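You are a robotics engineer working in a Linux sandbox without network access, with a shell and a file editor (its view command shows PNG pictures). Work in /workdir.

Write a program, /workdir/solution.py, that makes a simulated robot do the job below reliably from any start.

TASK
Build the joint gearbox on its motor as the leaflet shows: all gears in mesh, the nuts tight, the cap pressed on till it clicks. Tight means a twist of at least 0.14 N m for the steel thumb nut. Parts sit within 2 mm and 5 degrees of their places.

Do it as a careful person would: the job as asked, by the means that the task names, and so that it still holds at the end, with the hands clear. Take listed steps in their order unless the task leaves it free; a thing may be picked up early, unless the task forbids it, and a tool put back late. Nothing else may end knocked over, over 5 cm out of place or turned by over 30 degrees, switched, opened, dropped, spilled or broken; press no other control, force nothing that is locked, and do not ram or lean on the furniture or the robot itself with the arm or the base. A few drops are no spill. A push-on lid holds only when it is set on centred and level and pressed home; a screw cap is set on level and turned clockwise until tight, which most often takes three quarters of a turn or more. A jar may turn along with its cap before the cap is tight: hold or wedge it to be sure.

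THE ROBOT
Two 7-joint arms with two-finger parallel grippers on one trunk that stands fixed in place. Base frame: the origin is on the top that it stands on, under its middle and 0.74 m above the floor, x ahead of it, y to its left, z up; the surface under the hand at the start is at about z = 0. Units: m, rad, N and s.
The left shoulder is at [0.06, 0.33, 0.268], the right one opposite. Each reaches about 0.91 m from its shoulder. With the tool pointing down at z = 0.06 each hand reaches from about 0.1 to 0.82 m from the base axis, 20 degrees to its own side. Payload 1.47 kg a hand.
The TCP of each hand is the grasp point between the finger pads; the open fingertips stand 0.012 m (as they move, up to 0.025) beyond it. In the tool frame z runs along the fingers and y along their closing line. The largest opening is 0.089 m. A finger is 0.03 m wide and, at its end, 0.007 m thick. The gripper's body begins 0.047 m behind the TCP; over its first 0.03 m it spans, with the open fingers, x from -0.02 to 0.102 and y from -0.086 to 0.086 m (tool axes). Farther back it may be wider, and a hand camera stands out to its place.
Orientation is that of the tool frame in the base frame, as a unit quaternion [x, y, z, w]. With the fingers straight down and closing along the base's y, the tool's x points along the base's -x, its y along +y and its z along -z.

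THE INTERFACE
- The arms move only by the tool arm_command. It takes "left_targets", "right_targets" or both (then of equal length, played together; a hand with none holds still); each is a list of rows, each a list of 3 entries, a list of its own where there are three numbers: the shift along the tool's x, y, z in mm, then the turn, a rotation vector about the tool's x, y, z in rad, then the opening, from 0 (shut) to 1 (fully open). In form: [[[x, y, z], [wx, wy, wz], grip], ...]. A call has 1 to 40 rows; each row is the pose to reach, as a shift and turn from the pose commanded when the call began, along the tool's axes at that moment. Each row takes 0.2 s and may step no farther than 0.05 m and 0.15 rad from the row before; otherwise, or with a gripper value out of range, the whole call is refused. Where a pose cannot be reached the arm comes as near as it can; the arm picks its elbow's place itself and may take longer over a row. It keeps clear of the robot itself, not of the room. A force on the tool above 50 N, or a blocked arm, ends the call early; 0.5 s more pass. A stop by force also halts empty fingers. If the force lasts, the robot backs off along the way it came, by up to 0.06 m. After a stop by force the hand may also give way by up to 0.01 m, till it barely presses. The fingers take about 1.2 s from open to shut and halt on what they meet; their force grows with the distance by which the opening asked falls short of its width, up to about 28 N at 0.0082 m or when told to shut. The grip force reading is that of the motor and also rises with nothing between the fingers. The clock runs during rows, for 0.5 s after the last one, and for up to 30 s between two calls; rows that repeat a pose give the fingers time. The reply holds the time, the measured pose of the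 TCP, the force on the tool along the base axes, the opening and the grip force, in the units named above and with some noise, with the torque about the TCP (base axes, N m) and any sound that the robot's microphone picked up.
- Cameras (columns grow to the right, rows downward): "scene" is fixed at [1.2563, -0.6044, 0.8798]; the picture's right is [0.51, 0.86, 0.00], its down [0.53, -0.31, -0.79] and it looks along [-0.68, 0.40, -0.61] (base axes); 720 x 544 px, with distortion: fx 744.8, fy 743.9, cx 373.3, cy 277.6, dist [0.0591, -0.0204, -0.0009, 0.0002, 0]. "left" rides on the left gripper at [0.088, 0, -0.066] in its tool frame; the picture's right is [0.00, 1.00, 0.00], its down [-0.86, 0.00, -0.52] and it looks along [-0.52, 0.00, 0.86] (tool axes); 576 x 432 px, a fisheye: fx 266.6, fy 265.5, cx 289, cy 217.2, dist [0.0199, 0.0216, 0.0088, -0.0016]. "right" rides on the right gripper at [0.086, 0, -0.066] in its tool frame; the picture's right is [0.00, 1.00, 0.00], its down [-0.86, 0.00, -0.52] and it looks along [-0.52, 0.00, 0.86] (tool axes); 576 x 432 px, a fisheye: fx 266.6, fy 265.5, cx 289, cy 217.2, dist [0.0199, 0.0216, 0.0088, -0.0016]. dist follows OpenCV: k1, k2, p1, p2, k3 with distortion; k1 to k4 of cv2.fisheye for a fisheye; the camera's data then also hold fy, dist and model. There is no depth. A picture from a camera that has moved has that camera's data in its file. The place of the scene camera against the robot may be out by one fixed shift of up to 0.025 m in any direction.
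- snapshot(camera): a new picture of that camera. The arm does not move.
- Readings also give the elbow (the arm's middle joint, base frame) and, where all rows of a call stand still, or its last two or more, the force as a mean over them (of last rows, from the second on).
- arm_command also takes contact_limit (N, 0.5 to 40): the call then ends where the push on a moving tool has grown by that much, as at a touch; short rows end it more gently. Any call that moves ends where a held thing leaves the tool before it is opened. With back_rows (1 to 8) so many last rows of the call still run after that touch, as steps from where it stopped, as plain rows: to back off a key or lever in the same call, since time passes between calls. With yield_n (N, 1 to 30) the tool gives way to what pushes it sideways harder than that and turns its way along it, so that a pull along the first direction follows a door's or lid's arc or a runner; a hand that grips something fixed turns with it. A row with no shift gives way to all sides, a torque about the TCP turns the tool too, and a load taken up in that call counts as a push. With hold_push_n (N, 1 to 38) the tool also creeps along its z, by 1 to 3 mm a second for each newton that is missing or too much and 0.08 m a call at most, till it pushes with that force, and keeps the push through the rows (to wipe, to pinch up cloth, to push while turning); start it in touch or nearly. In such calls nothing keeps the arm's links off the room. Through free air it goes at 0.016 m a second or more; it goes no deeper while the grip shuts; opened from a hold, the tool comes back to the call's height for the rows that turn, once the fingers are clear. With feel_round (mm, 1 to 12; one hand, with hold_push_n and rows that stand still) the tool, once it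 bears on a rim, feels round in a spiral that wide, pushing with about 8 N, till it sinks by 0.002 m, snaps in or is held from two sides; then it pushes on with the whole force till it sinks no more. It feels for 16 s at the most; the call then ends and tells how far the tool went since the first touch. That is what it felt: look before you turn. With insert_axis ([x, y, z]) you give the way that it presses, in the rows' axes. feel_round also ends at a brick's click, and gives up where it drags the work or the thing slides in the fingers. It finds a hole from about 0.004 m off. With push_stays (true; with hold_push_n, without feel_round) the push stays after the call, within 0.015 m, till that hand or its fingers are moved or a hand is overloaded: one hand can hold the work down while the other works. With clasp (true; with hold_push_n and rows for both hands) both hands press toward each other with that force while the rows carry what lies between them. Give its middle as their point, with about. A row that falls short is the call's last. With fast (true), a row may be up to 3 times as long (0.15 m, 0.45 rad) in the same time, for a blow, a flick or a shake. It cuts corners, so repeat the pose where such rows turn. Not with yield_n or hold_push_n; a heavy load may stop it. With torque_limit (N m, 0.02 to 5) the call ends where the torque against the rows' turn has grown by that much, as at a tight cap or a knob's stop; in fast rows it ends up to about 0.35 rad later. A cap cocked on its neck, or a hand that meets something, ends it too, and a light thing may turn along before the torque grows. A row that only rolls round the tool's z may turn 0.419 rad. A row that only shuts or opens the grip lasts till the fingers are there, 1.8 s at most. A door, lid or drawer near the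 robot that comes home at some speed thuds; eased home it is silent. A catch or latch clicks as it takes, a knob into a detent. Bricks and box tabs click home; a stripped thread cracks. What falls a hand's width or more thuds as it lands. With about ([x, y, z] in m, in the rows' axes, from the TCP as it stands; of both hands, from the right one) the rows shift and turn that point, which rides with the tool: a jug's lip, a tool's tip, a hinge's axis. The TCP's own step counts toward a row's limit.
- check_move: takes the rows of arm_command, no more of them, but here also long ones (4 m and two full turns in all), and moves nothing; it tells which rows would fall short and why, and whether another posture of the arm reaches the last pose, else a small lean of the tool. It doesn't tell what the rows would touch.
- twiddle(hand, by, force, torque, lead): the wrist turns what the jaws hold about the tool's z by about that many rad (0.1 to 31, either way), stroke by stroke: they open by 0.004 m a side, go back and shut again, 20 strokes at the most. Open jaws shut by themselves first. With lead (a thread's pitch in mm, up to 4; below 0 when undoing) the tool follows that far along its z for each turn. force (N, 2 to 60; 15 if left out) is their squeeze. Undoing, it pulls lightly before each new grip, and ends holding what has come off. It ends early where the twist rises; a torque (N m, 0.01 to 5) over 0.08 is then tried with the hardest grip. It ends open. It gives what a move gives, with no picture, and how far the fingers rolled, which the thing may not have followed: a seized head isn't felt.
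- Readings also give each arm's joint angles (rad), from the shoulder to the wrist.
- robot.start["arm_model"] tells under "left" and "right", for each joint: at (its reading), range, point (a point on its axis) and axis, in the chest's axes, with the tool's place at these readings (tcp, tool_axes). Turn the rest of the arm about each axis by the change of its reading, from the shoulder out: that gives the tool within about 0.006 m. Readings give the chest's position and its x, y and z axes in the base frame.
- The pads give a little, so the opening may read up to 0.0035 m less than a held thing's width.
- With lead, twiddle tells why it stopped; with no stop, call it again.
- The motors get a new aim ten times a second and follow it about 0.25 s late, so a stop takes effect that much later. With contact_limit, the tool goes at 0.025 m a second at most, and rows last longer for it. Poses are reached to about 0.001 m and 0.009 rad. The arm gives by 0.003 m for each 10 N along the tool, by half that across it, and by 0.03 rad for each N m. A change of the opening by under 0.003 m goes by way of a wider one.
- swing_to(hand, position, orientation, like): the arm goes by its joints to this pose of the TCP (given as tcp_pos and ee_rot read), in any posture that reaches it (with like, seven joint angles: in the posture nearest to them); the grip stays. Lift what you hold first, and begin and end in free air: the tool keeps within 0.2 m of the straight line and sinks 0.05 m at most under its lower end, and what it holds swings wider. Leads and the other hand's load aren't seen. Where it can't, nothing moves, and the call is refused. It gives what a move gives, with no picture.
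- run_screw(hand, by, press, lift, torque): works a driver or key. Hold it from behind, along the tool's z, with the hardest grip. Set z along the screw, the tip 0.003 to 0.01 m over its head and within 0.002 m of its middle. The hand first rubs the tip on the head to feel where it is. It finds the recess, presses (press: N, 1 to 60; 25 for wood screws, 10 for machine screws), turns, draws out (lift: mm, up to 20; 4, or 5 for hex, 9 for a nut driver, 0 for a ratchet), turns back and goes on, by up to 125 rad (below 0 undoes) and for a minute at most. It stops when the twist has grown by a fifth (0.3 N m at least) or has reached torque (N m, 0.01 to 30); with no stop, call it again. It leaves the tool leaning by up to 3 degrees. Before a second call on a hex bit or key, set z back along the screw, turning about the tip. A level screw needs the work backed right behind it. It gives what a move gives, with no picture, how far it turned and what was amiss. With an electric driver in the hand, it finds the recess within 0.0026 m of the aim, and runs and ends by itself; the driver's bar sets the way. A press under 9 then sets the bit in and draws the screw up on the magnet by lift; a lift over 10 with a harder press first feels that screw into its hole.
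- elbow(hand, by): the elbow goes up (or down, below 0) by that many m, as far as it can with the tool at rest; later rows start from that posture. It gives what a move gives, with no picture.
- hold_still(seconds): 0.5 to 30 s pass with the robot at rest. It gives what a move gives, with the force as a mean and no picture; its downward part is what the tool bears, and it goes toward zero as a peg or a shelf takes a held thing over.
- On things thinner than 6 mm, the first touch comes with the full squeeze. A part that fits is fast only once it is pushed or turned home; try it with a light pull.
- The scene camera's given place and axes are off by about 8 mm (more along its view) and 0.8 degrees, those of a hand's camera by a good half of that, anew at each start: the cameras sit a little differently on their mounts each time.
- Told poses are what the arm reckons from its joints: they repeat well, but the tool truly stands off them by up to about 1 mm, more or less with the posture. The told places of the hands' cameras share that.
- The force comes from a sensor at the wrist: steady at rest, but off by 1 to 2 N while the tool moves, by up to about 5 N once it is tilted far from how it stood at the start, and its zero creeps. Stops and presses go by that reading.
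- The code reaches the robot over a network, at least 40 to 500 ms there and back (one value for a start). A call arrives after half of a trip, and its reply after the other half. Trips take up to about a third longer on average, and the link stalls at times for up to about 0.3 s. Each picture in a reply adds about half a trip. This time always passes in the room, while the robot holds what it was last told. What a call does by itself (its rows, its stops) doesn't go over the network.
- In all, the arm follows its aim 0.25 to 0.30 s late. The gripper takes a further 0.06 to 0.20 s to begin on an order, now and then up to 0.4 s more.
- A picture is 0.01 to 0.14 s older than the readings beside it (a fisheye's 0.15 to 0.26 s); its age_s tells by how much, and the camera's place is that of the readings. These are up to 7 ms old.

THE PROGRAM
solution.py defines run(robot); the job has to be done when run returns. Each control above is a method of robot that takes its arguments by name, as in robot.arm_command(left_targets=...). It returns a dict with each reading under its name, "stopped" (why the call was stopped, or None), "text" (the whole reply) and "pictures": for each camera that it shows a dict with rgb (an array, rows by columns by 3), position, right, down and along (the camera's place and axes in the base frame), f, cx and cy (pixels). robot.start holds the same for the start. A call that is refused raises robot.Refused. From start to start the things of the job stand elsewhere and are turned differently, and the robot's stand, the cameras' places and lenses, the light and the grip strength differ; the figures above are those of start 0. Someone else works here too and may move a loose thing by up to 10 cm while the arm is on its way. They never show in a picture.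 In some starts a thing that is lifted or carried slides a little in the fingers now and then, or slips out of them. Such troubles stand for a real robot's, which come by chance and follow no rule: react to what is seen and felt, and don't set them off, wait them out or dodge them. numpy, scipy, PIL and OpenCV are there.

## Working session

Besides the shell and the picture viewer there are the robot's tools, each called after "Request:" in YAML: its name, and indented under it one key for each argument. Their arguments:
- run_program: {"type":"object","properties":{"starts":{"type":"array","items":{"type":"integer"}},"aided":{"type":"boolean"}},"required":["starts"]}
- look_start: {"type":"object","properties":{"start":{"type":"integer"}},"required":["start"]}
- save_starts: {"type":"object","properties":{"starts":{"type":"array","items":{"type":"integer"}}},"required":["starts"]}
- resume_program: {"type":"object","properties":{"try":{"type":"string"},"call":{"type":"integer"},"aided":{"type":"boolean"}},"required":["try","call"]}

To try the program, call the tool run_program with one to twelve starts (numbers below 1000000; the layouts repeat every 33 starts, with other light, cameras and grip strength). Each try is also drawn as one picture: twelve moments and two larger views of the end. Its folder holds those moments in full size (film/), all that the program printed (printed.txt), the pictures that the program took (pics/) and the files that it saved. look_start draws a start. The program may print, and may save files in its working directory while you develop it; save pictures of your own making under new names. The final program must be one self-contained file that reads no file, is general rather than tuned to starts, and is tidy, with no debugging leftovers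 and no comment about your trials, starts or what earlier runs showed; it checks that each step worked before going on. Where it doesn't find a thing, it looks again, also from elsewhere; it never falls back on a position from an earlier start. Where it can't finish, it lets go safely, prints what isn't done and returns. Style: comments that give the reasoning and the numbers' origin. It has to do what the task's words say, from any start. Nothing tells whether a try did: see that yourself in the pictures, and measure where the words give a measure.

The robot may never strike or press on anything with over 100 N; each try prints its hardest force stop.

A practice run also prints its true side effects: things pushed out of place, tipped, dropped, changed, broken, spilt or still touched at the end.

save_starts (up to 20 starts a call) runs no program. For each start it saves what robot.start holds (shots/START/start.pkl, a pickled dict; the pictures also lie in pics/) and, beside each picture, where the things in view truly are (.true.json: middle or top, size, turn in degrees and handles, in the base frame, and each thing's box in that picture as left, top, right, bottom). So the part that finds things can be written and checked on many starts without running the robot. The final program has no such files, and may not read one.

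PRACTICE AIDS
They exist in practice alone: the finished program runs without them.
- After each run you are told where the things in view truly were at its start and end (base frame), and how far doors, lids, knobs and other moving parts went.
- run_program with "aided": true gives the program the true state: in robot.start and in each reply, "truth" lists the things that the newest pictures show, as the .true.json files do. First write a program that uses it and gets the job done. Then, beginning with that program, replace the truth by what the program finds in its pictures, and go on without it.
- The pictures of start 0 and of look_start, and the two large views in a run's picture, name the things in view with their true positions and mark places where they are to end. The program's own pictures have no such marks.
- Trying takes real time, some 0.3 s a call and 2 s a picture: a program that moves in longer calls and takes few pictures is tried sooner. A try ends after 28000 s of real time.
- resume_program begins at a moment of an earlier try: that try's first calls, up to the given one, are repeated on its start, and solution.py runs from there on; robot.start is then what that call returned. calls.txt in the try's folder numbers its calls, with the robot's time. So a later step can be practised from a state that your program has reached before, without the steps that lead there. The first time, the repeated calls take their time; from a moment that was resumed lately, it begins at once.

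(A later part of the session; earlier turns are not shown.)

Request:
run_program:
  starts: [2,5,7,21,24,29,6,8,10,12,14,15]
  aided: true

```text
start 2: the program ran to its end; ended at 1176 s after 482 calls; force stops 0; side effects: none; picture: runs/023_start2/film.png
truly, at the start (base frame, m): ring gear middle [0.314, 0.032, 0.009], turned -88.0 degrees; planet gear middle [0.321, -0.094, 0.012], turned 77.0 degrees; planet gear middle [0.547, 0.17, 0.012], turned 149.0 degrees; planet gear middle [0.159, -0.144, 0.012], turned -163.0 degrees; sun gear middle [0.387, -0.252, 0.012], turned -102.0 degrees; carrier plate middle [0.761, -0.042, 0.017], turned 18.0 degrees; steel thumb nut middle [0.532, -0.168, 0.007], turned 165.0 degrees; steel thumb nut middle [0.589, -0.091, 0.007], turned -87.0 degrees; steel thumb nut middle [0.647, 0.122, 0.007], turned -171.0 degrees; shaft cap middle [0.881, 0.142, 0.011], turned -164.0 degrees; joint motor middle [0.53, 0.03, 0.047], turned 0.0 degrees; gearbox leaflet middle [0.624, 0.322, 0.133], turned 3.0 degrees; round wooden block middle [0.763, -0.048, 0.007], turned -84.0 degrees
truly, at the end (base frame, m): ring gear middle [0.53, 0.03, 0.061], turned 64.0 degrees; planet gear middle [0.501, 0.013, 0.064], turned 41.0 degrees; planet gear middle [0.559, 0.013, 0.064], turned -128.0 degrees; planet gear middle [0.53, 0.063, 0.064], turned 15.0 degrees; sun gear middle [0.53, 0.03, 0.064], turned -57.0 degrees; carrier plate middle [0.53, 0.037, 0.079], turned 0.0 degrees; steel thumb nut middle [0.501, 0.013, 0.088], turned 168.0 degrees; steel thumb nut middle [0.559, 0.013, 0.088], turned -95.0 degrees; steel thumb nut middle [0.636, 0.124, 0.01], turned -89.0 degrees; shaft cap middle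 [0.881, 0.142, 0.011], turned -164.0 degrees; round wooden block middle [0.763, -0.048, 0.007], turned -84.0 degrees; joint motor middle [0.53, 0.03, 0.047], turned 0.0 degrees
Trying again: what the fingers closed on was not as wide as a planet gear
Trying again: the carrier plate slipped out of the fingers
Trying again: the carrier plate slipped out of the fingers
Trying again: the carrier plate slipped out of the fingers
Trying again: the thumb nut slipped out of the fingers
Stopped, as no thumb nut was found. Not fitted: thumb nut, shaft cap.

start 5: the program ran to its end; ended at 1089 s after 414 calls; force stops 0; side effects: none; picture: runs/023_start5/film.png
truly, at the start (base frame, m): ring gear middle [0.364, 0.43, 0.009], turned -22.0 degrees; planet gear middle [0.179, 0.282, 0.012], turned -138.0 degrees; planet gear middle [0.239, 0.432, 0.012], turned 122.0 degrees; planet gear middle [0.325, 0.556, 0.012], turned 7.0 degrees; sun gear middle [0.239, 0.543, 0.012], turned -115.0 degrees; carrier plate middle [0.434, 0.03, 0.017], turned -95.0 degrees; steel thumb nut middle [0.218, 0.1, 0.007], turned 3.0 degrees; steel thumb nut middle [0.236, 0.213, 0.007], turned 34.0 degrees; steel thumb nut middle [0.252, -0.066, 0.007], turned 101.0 degrees; shaft cap middle [0.335, 0.052, 0.011], turned 14.0 degrees; round wooden block middle [0.427, 0.03, 0.007], turned 163.0 degrees; joint motor middle [0.38, 0.22, 0.047], turned -90.0 degrees; gearbox leaflet middle [0.662, 0.11, 0.133], turned -76.0 degrees
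truly, at the end (base frame, m): ring gear middle [0.379, 0.219, 0.061], turned -75.0 degrees; planet gear middle [0.362, 0.19, 0.064], turned -14.0 degrees; planet gear middle [0.413, 0.219, 0.064], turned -40.0 degrees; planet gear middle [0.363, 0.249, 0.064], turned 56.0 degrees; sun gear middle [0.379, 0.219, 0.064], turned -162.0 degrees; carrier plate middle [0.376, 0.214, 0.079], turned 150.0 degrees; steel thumb nut middle [0.413, 0.219, 0.088], turned -42.0 degrees; steel thumb nut middle [0.363, 0.249, 0.088], turned -3.0 degrees; steel thumb nut middle [0.362, 0.19, 0.088], turned 91.0 degrees; shaft cap middle [0.379, 0.22, 0.093], turned 45.0 degrees; joint motor middle [0.379, 0.22, 0.047], turned -90.0 degrees; round wooden block middle [0.427, 0.03, 0.007], turned 163.0 degrees; gearbox leaflet middle [0.662, 0.11, 0.133], turned -76.0 degrees
Trying again: the ring gear slipped out of the fingers
The gearbox is built.

start 7: the program ran to its end; ended at 1111 s after 393 calls; force stops 0; side effects: none; picture: runs/023_start7/film.png
truly, at the start (base frame, m): ring gear middle [0.47, 0.314, 0.009], turned -113.0 degrees; planet gear middle [0.239, 0.287, 0.012], turned 151.0 degrees; planet gear middle [0.604, 0.431, 0.012], turned 123.0 degrees; planet gear middle [0.338, 0.264, 0.012], turned 88.0 degrees; sun gear middle [0.514, 0.192, 0.012], turned -67.0 degrees; carrier plate middle [0.262, -0.054, 0.017], turned -125.0 degrees; steel thumb nut middle [0.213, 0.153, 0.007], turned 157.0 degrees; steel thumb nut middle [0.049, 0.051, 0.007], turned 136.0 degrees; steel thumb nut middle [0.375, -0.071, 0.007], turned 97.0 degrees; shaft cap middle [0.156, -0.089, 0.011], turned 51.0 degrees; gearbox leaflet middle [0.583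, -0.067, 0.133], turned -130.0 degrees; joint motor middle [0.354, 0.099, 0.047], turned -135.0 degrees; round wooden block middle [0.256, -0.05, 0.007], turned 133.0 degrees
truly, at the end (base frame, m): ring gear middle [0.353, 0.099, 0.061], turned -7.0 degrees; planet gear middle [0.321, 0.09, 0.064], turned -129.0 degrees; planet gear middle [0.377, 0.075, 0.064], turned 37.0 degrees; planet gear middle [0.363, 0.131, 0.064], turned 110.0 degrees; sun gear middle [0.354, 0.099, 0.064], turned -119.0 degrees; carrier plate middle [0.355, 0.106, 0.079], turned -15.0 degrees; steel thumb nut middle [0.321, 0.09, 0.088], turned 120.0 degrees; steel thumb nut middle [0.363, 0.131, 0.088], turned 36.0 degrees; steel thumb nut middle [0.377, 0.075, 0.088], turned 89.0 degrees; shaft cap middle [0.354, 0.099, 0.093], turned 110.0 degrees; joint motor middle [0.354, 0.099, 0.047], turned -135.0 degrees; round wooden block middle [0.256, -0.05, 0.007], turned 133.0 degrees; gearbox leaflet middle [0.583, -0.067, 0.133], turned -130.0 degrees
The gearbox is built.

start 21: the program ran to its end; ended at 1015 s after 382 calls; force stops 0; side effects: none; picture: runs/023_start21/film.png
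truly, at the start (base frame, m): ring gear middle [0.666, 0.202, 0.009], turned -32.0 degrees; planet gear middle [0.57, -0.017, 0.012], turned -47.0 degrees; planet gear middle [0.792, 0.108, 0.012], turned -178.0 degrees; planet gear middle [0.394, -0.17, 0.012], turned 68.0 degrees; sun gear middle [0.642, -0.002, 0.012], turned 160.0 degrees; carrier plate middle [0.142, -0.128, 0.017], turned -161.0 degrees; steel thumb nut middle [0.439, 0.094, 0.007], turned -157.0 degrees; steel thumb nut middle [0.149, -0.03, 0.007], turned -137.0 degrees; steel thumb nut middle [0.502, 0.005, 0.007], turned -40.0 degrees; shaft cap middle [0.394, 0.13, 0.011], turned 47.0 degrees; gearbox leaflet middle [0.423, -0.333, 0.133], turned -176.0 degrees; joint motor middle [0.37, -0.03, 0.047], turned -180.0 degrees; round wooden block middle [0.14, -0.121, 0.007], turned 97.0 degrees
truly, at the end (base frame, m): ring gear middle [0.37, -0.03, 0.061], turned 115.0 degrees; planet gear middle [0.399, -0.013, 0.064], turned 27.0 degrees; planet gear middle [0.341, -0.013, 0.064], turned 4.0 degrees; planet gear middle [0.37, -0.064, 0.064], turned 51.0 degrees; sun gear middle [0.37, -0.03, 0.064], turned 124.0 degrees; carrier plate middle [0.376, -0.026, 0.079], turned -59.0 degrees; steel thumb nut middle [0.399, -0.013, 0.088], turned 162.0 degrees; steel thumb nut middle [0.341, -0.013, 0.088], turned -146.0 degrees; steel thumb nut middle [0.37, -0.064, 0.088], turned -79.0 degrees; shaft cap middle [0.37, -0.03, 0.093], turned 46.0 degrees; joint motor middle [0.37, -0.03, 0.047], turned -180.0 degrees; gearbox leaflet middle [0.423, -0.333, 0.133], turned -176.0 degrees; round wooden block middle [0.14, -0.121, 0.007], turned 97.0 degrees
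Trying again: the planet gear keeps shifting in the fingers
The gearbox is built.

start 24: the program ran to its end; ended at 1517 s after 531 calls; force stops 0; side effects: none; picture: runs/023_start24/film.png
truly, at the start (base frame, m): ring gear middle [0.15, -0.023, 0.009], turned -57.0 degrees; planet gear middle [0.157, -0.183, 0.012], turned 70.0 degrees; planet gear middle [0.558, -0.148, 0.012], turned 74.0 degrees; planet gear middle [0.386, 0.018, 0.012], turned -139.0 degrees; sun gear middle [0.396, -0.114, 0.012], turned -69.0 degrees; carrier plate middle [0.765, 0.058, 0.017], turned -1.0 degrees; steel thumb nut middle [0.724, -0.166, 0.007], turned 27.0 degrees; steel thumb nut middle [0.686, 0.025, 0.007], turned 16.0 degrees; steel thumb nut middle [0.81, -0.049, 0.007], turned -149.0 degrees; shaft cap middle [0.664, -0.112, 0.011], turned -114.0 degrees; joint motor middle [0.53, 0.03, 0.047], turned 0.0 degrees; gearbox leaflet middle [0.592, 0.254, 0.133], turned -6.0 degrees
truly, at the end (base frame, m): ring gear middle [0.53, 0.03, 0.061], turned 150.0 degrees; planet gear middle [0.5, 0.013, 0.064], turned 138.0 degrees; planet gear middle [0.53, 0.063, 0.064], turned -150.0 degrees; planet gear middle [0.559, 0.013, 0.064], turned -5.0 degrees; sun gear middle [0.53, 0.03, 0.064], turned -90.0 degrees; carrier plate middle [0.53, 0.037, 0.079], turned 0.0 degrees; steel thumb nut middle [0.559, 0.013, 0.088], turned 16.0 degrees; steel thumb nut middle [0.53, 0.063, 0.088], turned -79.0 degrees; steel thumb nut middle [0.501, 0.013, 0.088], turned -57.0 degrees; shaft cap middle [0.664, -0.112, 0.011], turned -114.0 degrees; round wooden block middle [0.765, 0.051, 0.007], turned -103.0 degrees; joint motor middle [0.53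, 0.03, 0.047], turned 0.0 degrees; gearbox leaflet middle [0.592, 0.255, 0.133], turned -6.0 degrees
Trying again: the thumb nut slipped out of the fingers
Trying again: the fingers met something beside the thumb nut
Stopped, as no thumb nut was found. Not fitted: thumb nut, shaft cap.

start 29: the program ran to its end; ended at 1236 s after 414 calls; force stops 0; side effects: none; picture: runs/023_start29/film.png
truly, at the start (base frame, m): ring gear middle [0.224, -0.023, 0.009], turned 154.0 degrees; planet gear middle [0.368, 0.052, 0.012], turned -34.0 degrees; planet gear middle [0.646, -0.089, 0.012], turned -124.0 degrees; planet gear middle [0.339, 0.131, 0.012], turned 54.0 degrees; sun gear middle [0.309, -0.261, 0.012], turned 15.0 degrees; carrier plate middle [0.746, 0.043, 0.017], turned -20.0 degrees; steel thumb nut middle [0.646, 0.027, 0.007], turned 41.0 degrees; steel thumb nut middle [0.824, 0.206, 0.007], turned 121.0 degrees; steel thumb nut middle [0.602, -0.184, 0.007], turned 171.0 degrees; shaft cap middle [0.835, 0.076, 0.011], turned -37.0 degrees; joint motor middle [0.53, 0.03, 0.047], turned 0.0 degrees; gearbox leaflet middle [0.522, 0.31, 0.133], turned -7.0 degrees
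truly, at the end (base frame, m): ring gear middle [0.53, 0.029, 0.061], turned -176.0 degrees; planet gear middle [0.559, 0.012, 0.064], turned -152.0 degrees; planet gear middle [0.5, 0.013, 0.064], turned 113.0 degrees; planet gear middle [0.53, 0.063, 0.064], turned 42.0 degrees; sun gear middle [0.53, 0.03, 0.064], turned 90.0 degrees; carrier plate middle [0.53, 0.037, 0.079], turned 1.0 degrees; steel thumb nut middle [0.559, 0.013, 0.088], turned 18.0 degrees; steel thumb nut middle [0.53, 0.063, 0.088], turned 158.0 degrees; steel thumb nut middle [0.5, 0.013, 0.088], turned 174.0 degrees; shaft cap middle [0.53, 0.03, 0.093], turned 53.0 degrees; joint motor middle [0.53, 0.03, 0.047], turned 0.0 degrees; gearbox leaflet middle [0.522, 0.31, 0.133], turned -7.0 degrees; round wooden block middle [0.743, 0.037, 0.007], turned -122.0 degrees
Trying again: the fingers met something beside the ring gear
The gearbox is built.

start 6: the program ran to its end; ended at 1120 s after 394 calls; force stops 0; side effects: none; picture: runs/023_start6/film.png
truly, at the start (base frame, m): ring gear middle [0.318, -0.226, 0.009], turned 79.0 degrees; planet gear middle [0.139, 0.144, 0.012], turned -36.0 degrees; planet gear middle [0.078, -0.131, 0.012], turned -118.0 degrees; planet gear middle [0.181, 0.03, 0.012], turned 96.0 degrees; sun gear middle [0.104, -0.019, 0.012], turned -134.0 degrees; carrier plate middle [0.632, -0.02, 0.017], turned -16.0 degrees; steel thumb nut middle [0.747, -0.122, 0.007], turned -9.0 degrees; steel thumb nut middle [0.589, 0.058, 0.007], turned -163.0 degrees; steel thumb nut middle [0.508, -0.145, 0.007], turned 111.0 degrees; shaft cap middle [0.341, -0.078, 0.011], turned 82.0 degrees; joint motor middle [0.43, 0.03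, 0.047], turned 0.0 degrees; gearbox leaflet middle [0.409, 0.31, 0.133], turned -1.0 degrees; round wooden block middle [0.63, -0.027, 0.007], turned -118.0 degrees
truly, at the end (base frame, m): ring gear middle [0.43, 0.03, 0.061], turned -118.0 degrees; planet gear middle [0.43, 0.064, 0.064], turned -12.0 degrees; planet gear middle [0.459, 0.013, 0.064], turned 11.0 degrees; planet gear middle [0.4, 0.013, 0.064], turned 132.0 degrees; sun gear middle [0.43, 0.03, 0.064], turned -21.0 degrees; carrier plate middle [0.424, 0.026, 0.079], turned 121.0 degrees; steel thumb nut middle [0.43, 0.064, 0.088], turned -96.0 degrees; steel thumb nut middle [0.459, 0.013, 0.088], turned 158.0 degrees; steel thumb nut middle [0.401, 0.013, 0.088], turned 118.0 degrees; shaft cap middle [0.43, 0.03, 0.093], turned 112.0 degrees; joint motor middle [0.43, 0.03, 0.047], turned 0.0 degrees; gearbox leaflet middle [0.409, 0.31, 0.133], turned -1.0 degrees; round wooden block middle [0.63, -0.027, 0.007], turned -118.0 degrees
Trying again: what the fingers closed on was not as wide as a ring gear
The gearbox is built.

start 8: the program ran to its end; ended at 388 s after 238 calls; force stops 0; side effects: none; picture: runs/023_start8/film.png
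truly, at the start (base frame, m): ring gear middle [0.209, 0.6, 0.009], turned -10.0 degrees; planet gear middle [0.478, 0.524, 0.012], turned 42.0 degrees; planet gear middle [0.341, 0.365, 0.012], turned 8.0 degrees; planet gear middle [0.44, 0.047, 0.012], turned 63.0 degrees; sun gear middle [0.244, 0.417, 0.012], turned -153.0 degrees; carrier plate middle [0.28, -0.015, 0.017], turned -90.0 degrees; steel thumb nut middle [0.175, 0.266, 0.007], turned 130.0 degrees; steel thumb nut middle [0.209, -0.08, 0.007], turned -1.0 degrees; steel thumb nut middle [0.191, 0.077, 0.007], turned -87.0 degrees; shaft cap middle [0.219, -0.179, 0.011], turned 59.0 degrees; joint motor middle [0.33, 0.17, 0.047], turned -90.0 degrees; round wooden block middle [0.273, -0.015, 0.007], turned 168.0 degrees; gearbox leaflet middle [0.617, 0.21, 0.133], turned -86.0 degrees
truly, at the end (base frame, m): ring gear middle [0.33, 0.17, 0.061], turned -38.0 degrees; planet gear middle [0.313, 0.14, 0.064], turned -130.0 degrees; planet gear middle [0.313, 0.199, 0.064], turned -128.0 degrees; planet gear middle [0.364, 0.17, 0.064], turned 133.0 degrees; sun gear middle [0.244, 0.417, 0.012], turned -153.0 degrees; carrier plate middle [0.28, -0.015, 0.017], turned -90.0 degrees; steel thumb nut middle [0.175, 0.266, 0.007], turned 130.0 degrees; steel thumb nut middle [0.209, -0.08, 0.007], turned -1.0 degrees; steel thumb nut middle [0.191, 0.077, 0.007], turned -87.0 degrees; shaft cap middle [0.219, -0.179, 0.011], turned 59.0 degrees; gearbox leaflet middle [0.617, 0.21, 0.133], turned -86.0 degrees; round wooden block middle [0.273, -0.015, 0.007], turned 168.0 degrees; joint motor middle [0.33, 0.17, 0.047], turned -90.0 degrees; hurdle post middle [0.35, -0.628, 0.069], turned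 -90.0 degrees
Stopped, as no sun gear was found. Not fitted: sun gear, carrier plate, thumb nut, thumb nut, thumb nut, shaft cap.

start 10: the program ran to its end; ended at 1189 s after 426 calls; force stops 0; side effects: none; picture: runs/023_start10/film.png
truly, at the start (base frame, m): ring gear middle [0.829, -0.099, 0.009], turned -8.0 degrees; planet gear middle [0.493, 0.215, 0.012], turned -173.0 degrees; planet gear middle [0.548, 0.303, 0.012], turned -112.0 degrees; planet gear middle [0.51, -0.134, 0.012], turned -88.0 degrees; sun gear middle [0.695, -0.007, 0.012], turned 18.0 degrees; carrier plate middle [0.164, -0.092, 0.017], turned -180.0 degrees; steel thumb nut middle [0.6, 0.012, 0.007], turned 128.0 degrees; steel thumb nut middle [0.323, 0.126, 0.007], turned -148.0 degrees; steel thumb nut middle [0.381, 0.095, 0.007], turned 138.0 degrees; shaft cap middle [0.137, -0.026, 0.011], turned -14.0 degrees; gearbox leaflet middle [0.435, -0.332, 0.133], turned -171.0 degrees; joint motor middle [0.37, -0.03, 0.047], turned -180.0 degrees; round wooden block middle [0.164, -0.085, 0.007], turned 78.0 degrees
truly, at the end (base frame, m): ring gear middle [0.369, -0.029, 0.061], turned -137.0 degrees; planet gear middle [0.37, -0.063, 0.064], turned 90.0 degrees; planet gear middle [0.34, -0.013, 0.064], turned 64.0 degrees; planet gear middle [0.399, -0.012, 0.064], turned -77.0 degrees; sun gear middle [0.37, -0.03, 0.064], turned 46.0 degrees; carrier plate middle [0.369, -0.036, 0.079], turned 180.0 degrees; steel thumb nut middle [0.37, -0.063, 0.088], turned 91.0 degrees; steel thumb nut middle [0.399, -0.012, 0.088], turned -171.0 degrees; steel thumb nut middle [0.34, -0.013, 0.088], turned 100.0 degrees; shaft cap middle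 [0.37, -0.029, 0.093], turned -14.0 degrees; joint motor middle [0.37, -0.029, 0.047], turned -179.0 degrees; gearbox leaflet middle [0.435, -0.332, 0.133], turned -171.0 degrees; round wooden block middle [0.164, -0.085, 0.007], turned 78.0 degrees
Trying again: the left camera's views of the motor don't agree
Trying again: what the fingers closed on was not as wide as a planet gear
Trying again: the shaft cap slipped out of the fingers
The gearbox is built.

start 12: the program ran to its end; ended at 1089 s after 383 calls; force stops 0; side effects: none; picture: runs/023_start12/film.png
truly, at the start (base frame, m): ring gear middle [0.359, 0.118, 0.009], turned 161.0 degrees; planet gear middle [0.166, -0.191, 0.012], turned 6.0 degrees; planet gear middle [0.545, -0.109, 0.012], turned -55.0 degrees; planet gear middle [0.201, 0.094, 0.012], turned 21.0 degrees; sun gear middle [0.262, -0.17, 0.012], turned 89.0 degrees; carrier plate middle [0.751, 0.13, 0.017], turned -20.0 degrees; steel thumb nut middle [0.473, -0.166, 0.007], turned 0.0 degrees; steel thumb nut middle [0.443, -0.098, 0.007], turned -6.0 degrees; steel thumb nut middle [0.687, -0.092, 0.007], turned -76.0 degrees; shaft cap middle [0.648, -0.067, 0.011], turned 103.0 degrees; joint motor middle [0.53, 0.03, 0.047], turned 0.0 degrees; gearbox leaflet middle [0.586, 0.335, 0.133], turned 6.0 degrees; round wooden block middle [0.749, 0.124, 0.007], turned -122.0 degrees
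truly, at the end (base frame, m): ring gear middle [0.53, 0.03, 0.061], turned -17.0 degrees; planet gear middle [0.501, 0.014, 0.064], turned 81.0 degrees; planet gear middle [0.559, 0.013, 0.064], turned 128.0 degrees; planet gear middle [0.53, 0.064, 0.064], turned 31.0 degrees; sun gear middle [0.53, 0.03, 0.064], turned 101.0 degrees; carrier plate middle [0.53, 0.036, 0.079], turned 0.0 degrees; steel thumb nut middle [0.559, 0.013, 0.088], turned 8.0 degrees; steel thumb nut middle [0.5, 0.013, 0.088], turned -13.0 degrees; steel thumb nut middle [0.53, 0.064, 0.088], turned -85.0 degrees; shaft cap middle [0.53, 0.03, 0.093], turned 102.0 degrees; joint motor middle [0.53, 0.03, 0.047], turned 0.0 degrees; round wooden block middle [0.749, 0.124, 0.007], turned -122.0 degrees; gearbox leaflet middle [0.586, 0.335, 0.133], turned 6.0 degrees
Trying again: the carrier plate slipped out of the fingers
The gearbox is built.

start 14: the program ran to its end; ended at 1042 s after 347 calls; force stops 0; side effects: none; picture: runs/023_start14/film.png
truly, at the start (base frame, m): ring gear middle [0.321, 0.318, 0.009], turned 89.0 degrees; planet gear middle [0.437, 0.307, 0.012], turned 158.0 degrees; planet gear middle [0.296, 0.491, 0.012], turned 32.0 degrees; planet gear middle [0.256, 0.131, 0.012], turned 69.0 degrees; sun gear middle [0.149, 0.161, 0.012], turned 134.0 degrees; carrier plate middle [0.301, -0.037, 0.017], turned -97.0 degrees; steel thumb nut middle [0.417, 0.251, 0.007], turned 159.0 degrees; steel thumb nut middle [0.297, -0.163, 0.007], turned 97.0 degrees; steel thumb nut middle [0.19, 0.097, 0.007], turned -61.0 degrees; shaft cap middle [0.176, -0.158, 0.011], turned -88.0 degrees; joint motor middle [0.38, 0.12, 0.047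], turned -90.0 degrees; gearbox leaflet middle [0.611, 0.238, 0.133], turned -94.0 degrees; round wooden block middle [0.294, -0.036, 0.007], turned 161.0 degrees
truly, at the end (base frame, m): ring gear middle [0.38, 0.12, 0.061], turned -123.0 degrees; planet gear middle [0.414, 0.12, 0.064], turned 157.0 degrees; planet gear middle [0.363, 0.09, 0.064], turned 134.0 degrees; planet gear middle [0.363, 0.149, 0.064], turned 37.0 degrees; sun gear middle [0.38, 0.12, 0.064], turned 166.0 degrees; carrier plate middle [0.376, 0.126, 0.079], turned 30.0 degrees; steel thumb nut middle [0.414, 0.12, 0.088], turned 119.0 degrees; steel thumb nut middle [0.363, 0.149, 0.088], turned 88.0 degrees; steel thumb nut middle [0.363, 0.09, 0.088], turned -99.0 degrees; shaft cap middle [0.38, 0.12, 0.093], turned -74.0 degrees; joint motor middle [0.38, 0.12, 0.047], turned -90.0 degrees; round wooden block middle [0.294, -0.036, 0.007], turned 160.0 degrees; gearbox leaflet middle [0.611, 0.238, 0.133], turned -94.0 degrees; hurdle post middle [0.4, -0.678, 0.069], turned -90.0 degrees; hurdle post middle [0.4, -0.742, 0.069], turned -90.0 degrees; black lab book middle [0.63, -0.66, 0.007], turned -87.0 degrees
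The gearbox is built.

start 15: the program ran to its end; ended at 1165 s after 422 calls; force stops 0; side effects: none; picture: runs/023_start15/film.png
truly, at the start (base frame, m): ring gear middle [0.435, 0.145, 0.009], turned -46.0 degrees; planet gear middle [0.48, 0.416, 0.012], turned 163.0 degrees; planet gear middle [0.179, 0.225, 0.012], turned -7.0 degrees; planet gear middle [0.53, 0.267, 0.012], turned -141.0 degrees; sun gear middle [0.398, 0.443, 0.012], turned 44.0 degrees; carrier plate middle [0.234, -0.158, 0.017], turned -134.0 degrees; steel thumb nut middle [0.127, 0.014, 0.007], turned 110.0 degrees; steel thumb nut middle [0.027, -0.101, 0.007], turned 86.0 degrees; steel thumb nut middle [0.164, -0.248, 0.007], turned 172.0 degrees; shaft cap middle [0.228, -0.059, 0.011], turned 79.0 degrees; gearbox leaflet middle [0.571, -0.063, 0.133], turned -151.0 degrees; joint motor middle [0.283, 0.028, 0.047], turned -135.0 degrees; round wooden block middle [0.229, -0.154, 0.007], turned 124.0 degrees
truly, at the end (base frame, m): ring gear middle [0.283, 0.028, 0.061], turned 77.0 degrees; planet gear middle [0.292, 0.061, 0.064], turned -159.0 degrees; planet gear middle [0.25, 0.02, 0.064], turned 34.0 degrees; planet gear middle [0.306, 0.004, 0.064], turned 152.0 degrees; sun gear middle [0.283, 0.029, 0.064], turned 6.0 degrees; carrier plate middle [0.287, 0.024, 0.079], turned -136.0 degrees; steel thumb nut middle [0.25, 0.02, 0.088], turned 118.0 degrees; steel thumb nut middle [0.306, 0.004, 0.088], turned 109.0 degrees; steel thumb nut middle [0.292, 0.061, 0.088], turned 87.0 degrees; shaft cap middle [0.283, 0.028, 0.093], turned 94.0 degrees; joint motor middle [0.283, 0.028, 0.047], turned -135.0 degrees; round wooden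 block middle [0.229, -0.154, 0.007], turned 124.0 degrees; gearbox leaflet middle [0.571, -0.063, 0.133], turned -151.0 degrees
The gearbox is built.
```

```bash
cd /workdir; ls; wc -l src/*.py dev/*.py; cat dev/mk.sh; ls runs | tail -30
```

```text
dev
pics
runs
shots
solution.py
src
start0
   188 src/10_head.py
   105 src/20_camera.py
   198 src/30_arm.py
   329 src/40_hand.py
   333 src/50_vision.py
   524 src/60_job.py
    32 dev/arm0.py
    33 dev/arm1.py
    34 dev/arm2.py
    45 dev/ba.py
    33 dev/base0.py
     5 dev/c1.py
     7 dev/c2.py
    11 dev/c3.py
    71 dev/d0.py
    12 dev/f2.py
    17 dev/f3.py
    58 dev/fake.py
    31 dev/layouts.py
    73 dev/lib0.py
    39 dev/log.py
    16 dev/m1.py
    14 dev/m2.py
    43 dev/meas.py
    15 dev/mont.py
     9 dev/q1.py
    20 dev/q10.py
    22 dev/q11.py
     6 dev/q2.py
    16 dev/q3.py
    11 dev/q4.py
    12 dev/q5.py
    19 dev/q6.py
    19 dev/q7.py
    17 dev/q8.py
    14 dev/q9.py
    19 dev/s1.py
  1716 dev/sol.py
    40 dev/t1.py
    32 dev/t2.py
    28 dev/t3.py
    20 dev/t4.py
    19 dev/t5.py
    26 dev/t5h.py
    23 dev/t6.py
    13 dev/t7.py
     8 dev/t8.py
     5 dev/v1.py
     9 dev/v3.py
    18 dev/v4.py
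    23 dev/v5.py
    12 dev/v6.py
    54 dev/xh.py
  4496 total
#!/bin/bash
# mk.sh [extra dev files...]: builds solution.py from the sections
cd /workdir; cat src/[0-9]*.py "$@" > solution.py; cp solution.py dev/sol.py
021_start29
021_start3
021_start4
021_start5
021_start7
021_start9
022_start1
022_start11
022_start2
022_start21
022_start24
022_start27
022_start29
022_start3
022_start4
022_start5
022_start7
022_start9
023_start10
023_start12
023_start14
023_start15
023_start2
023_start21
023_start24
023_start29
023_start5
023_start6
023_start7
023_start8
```

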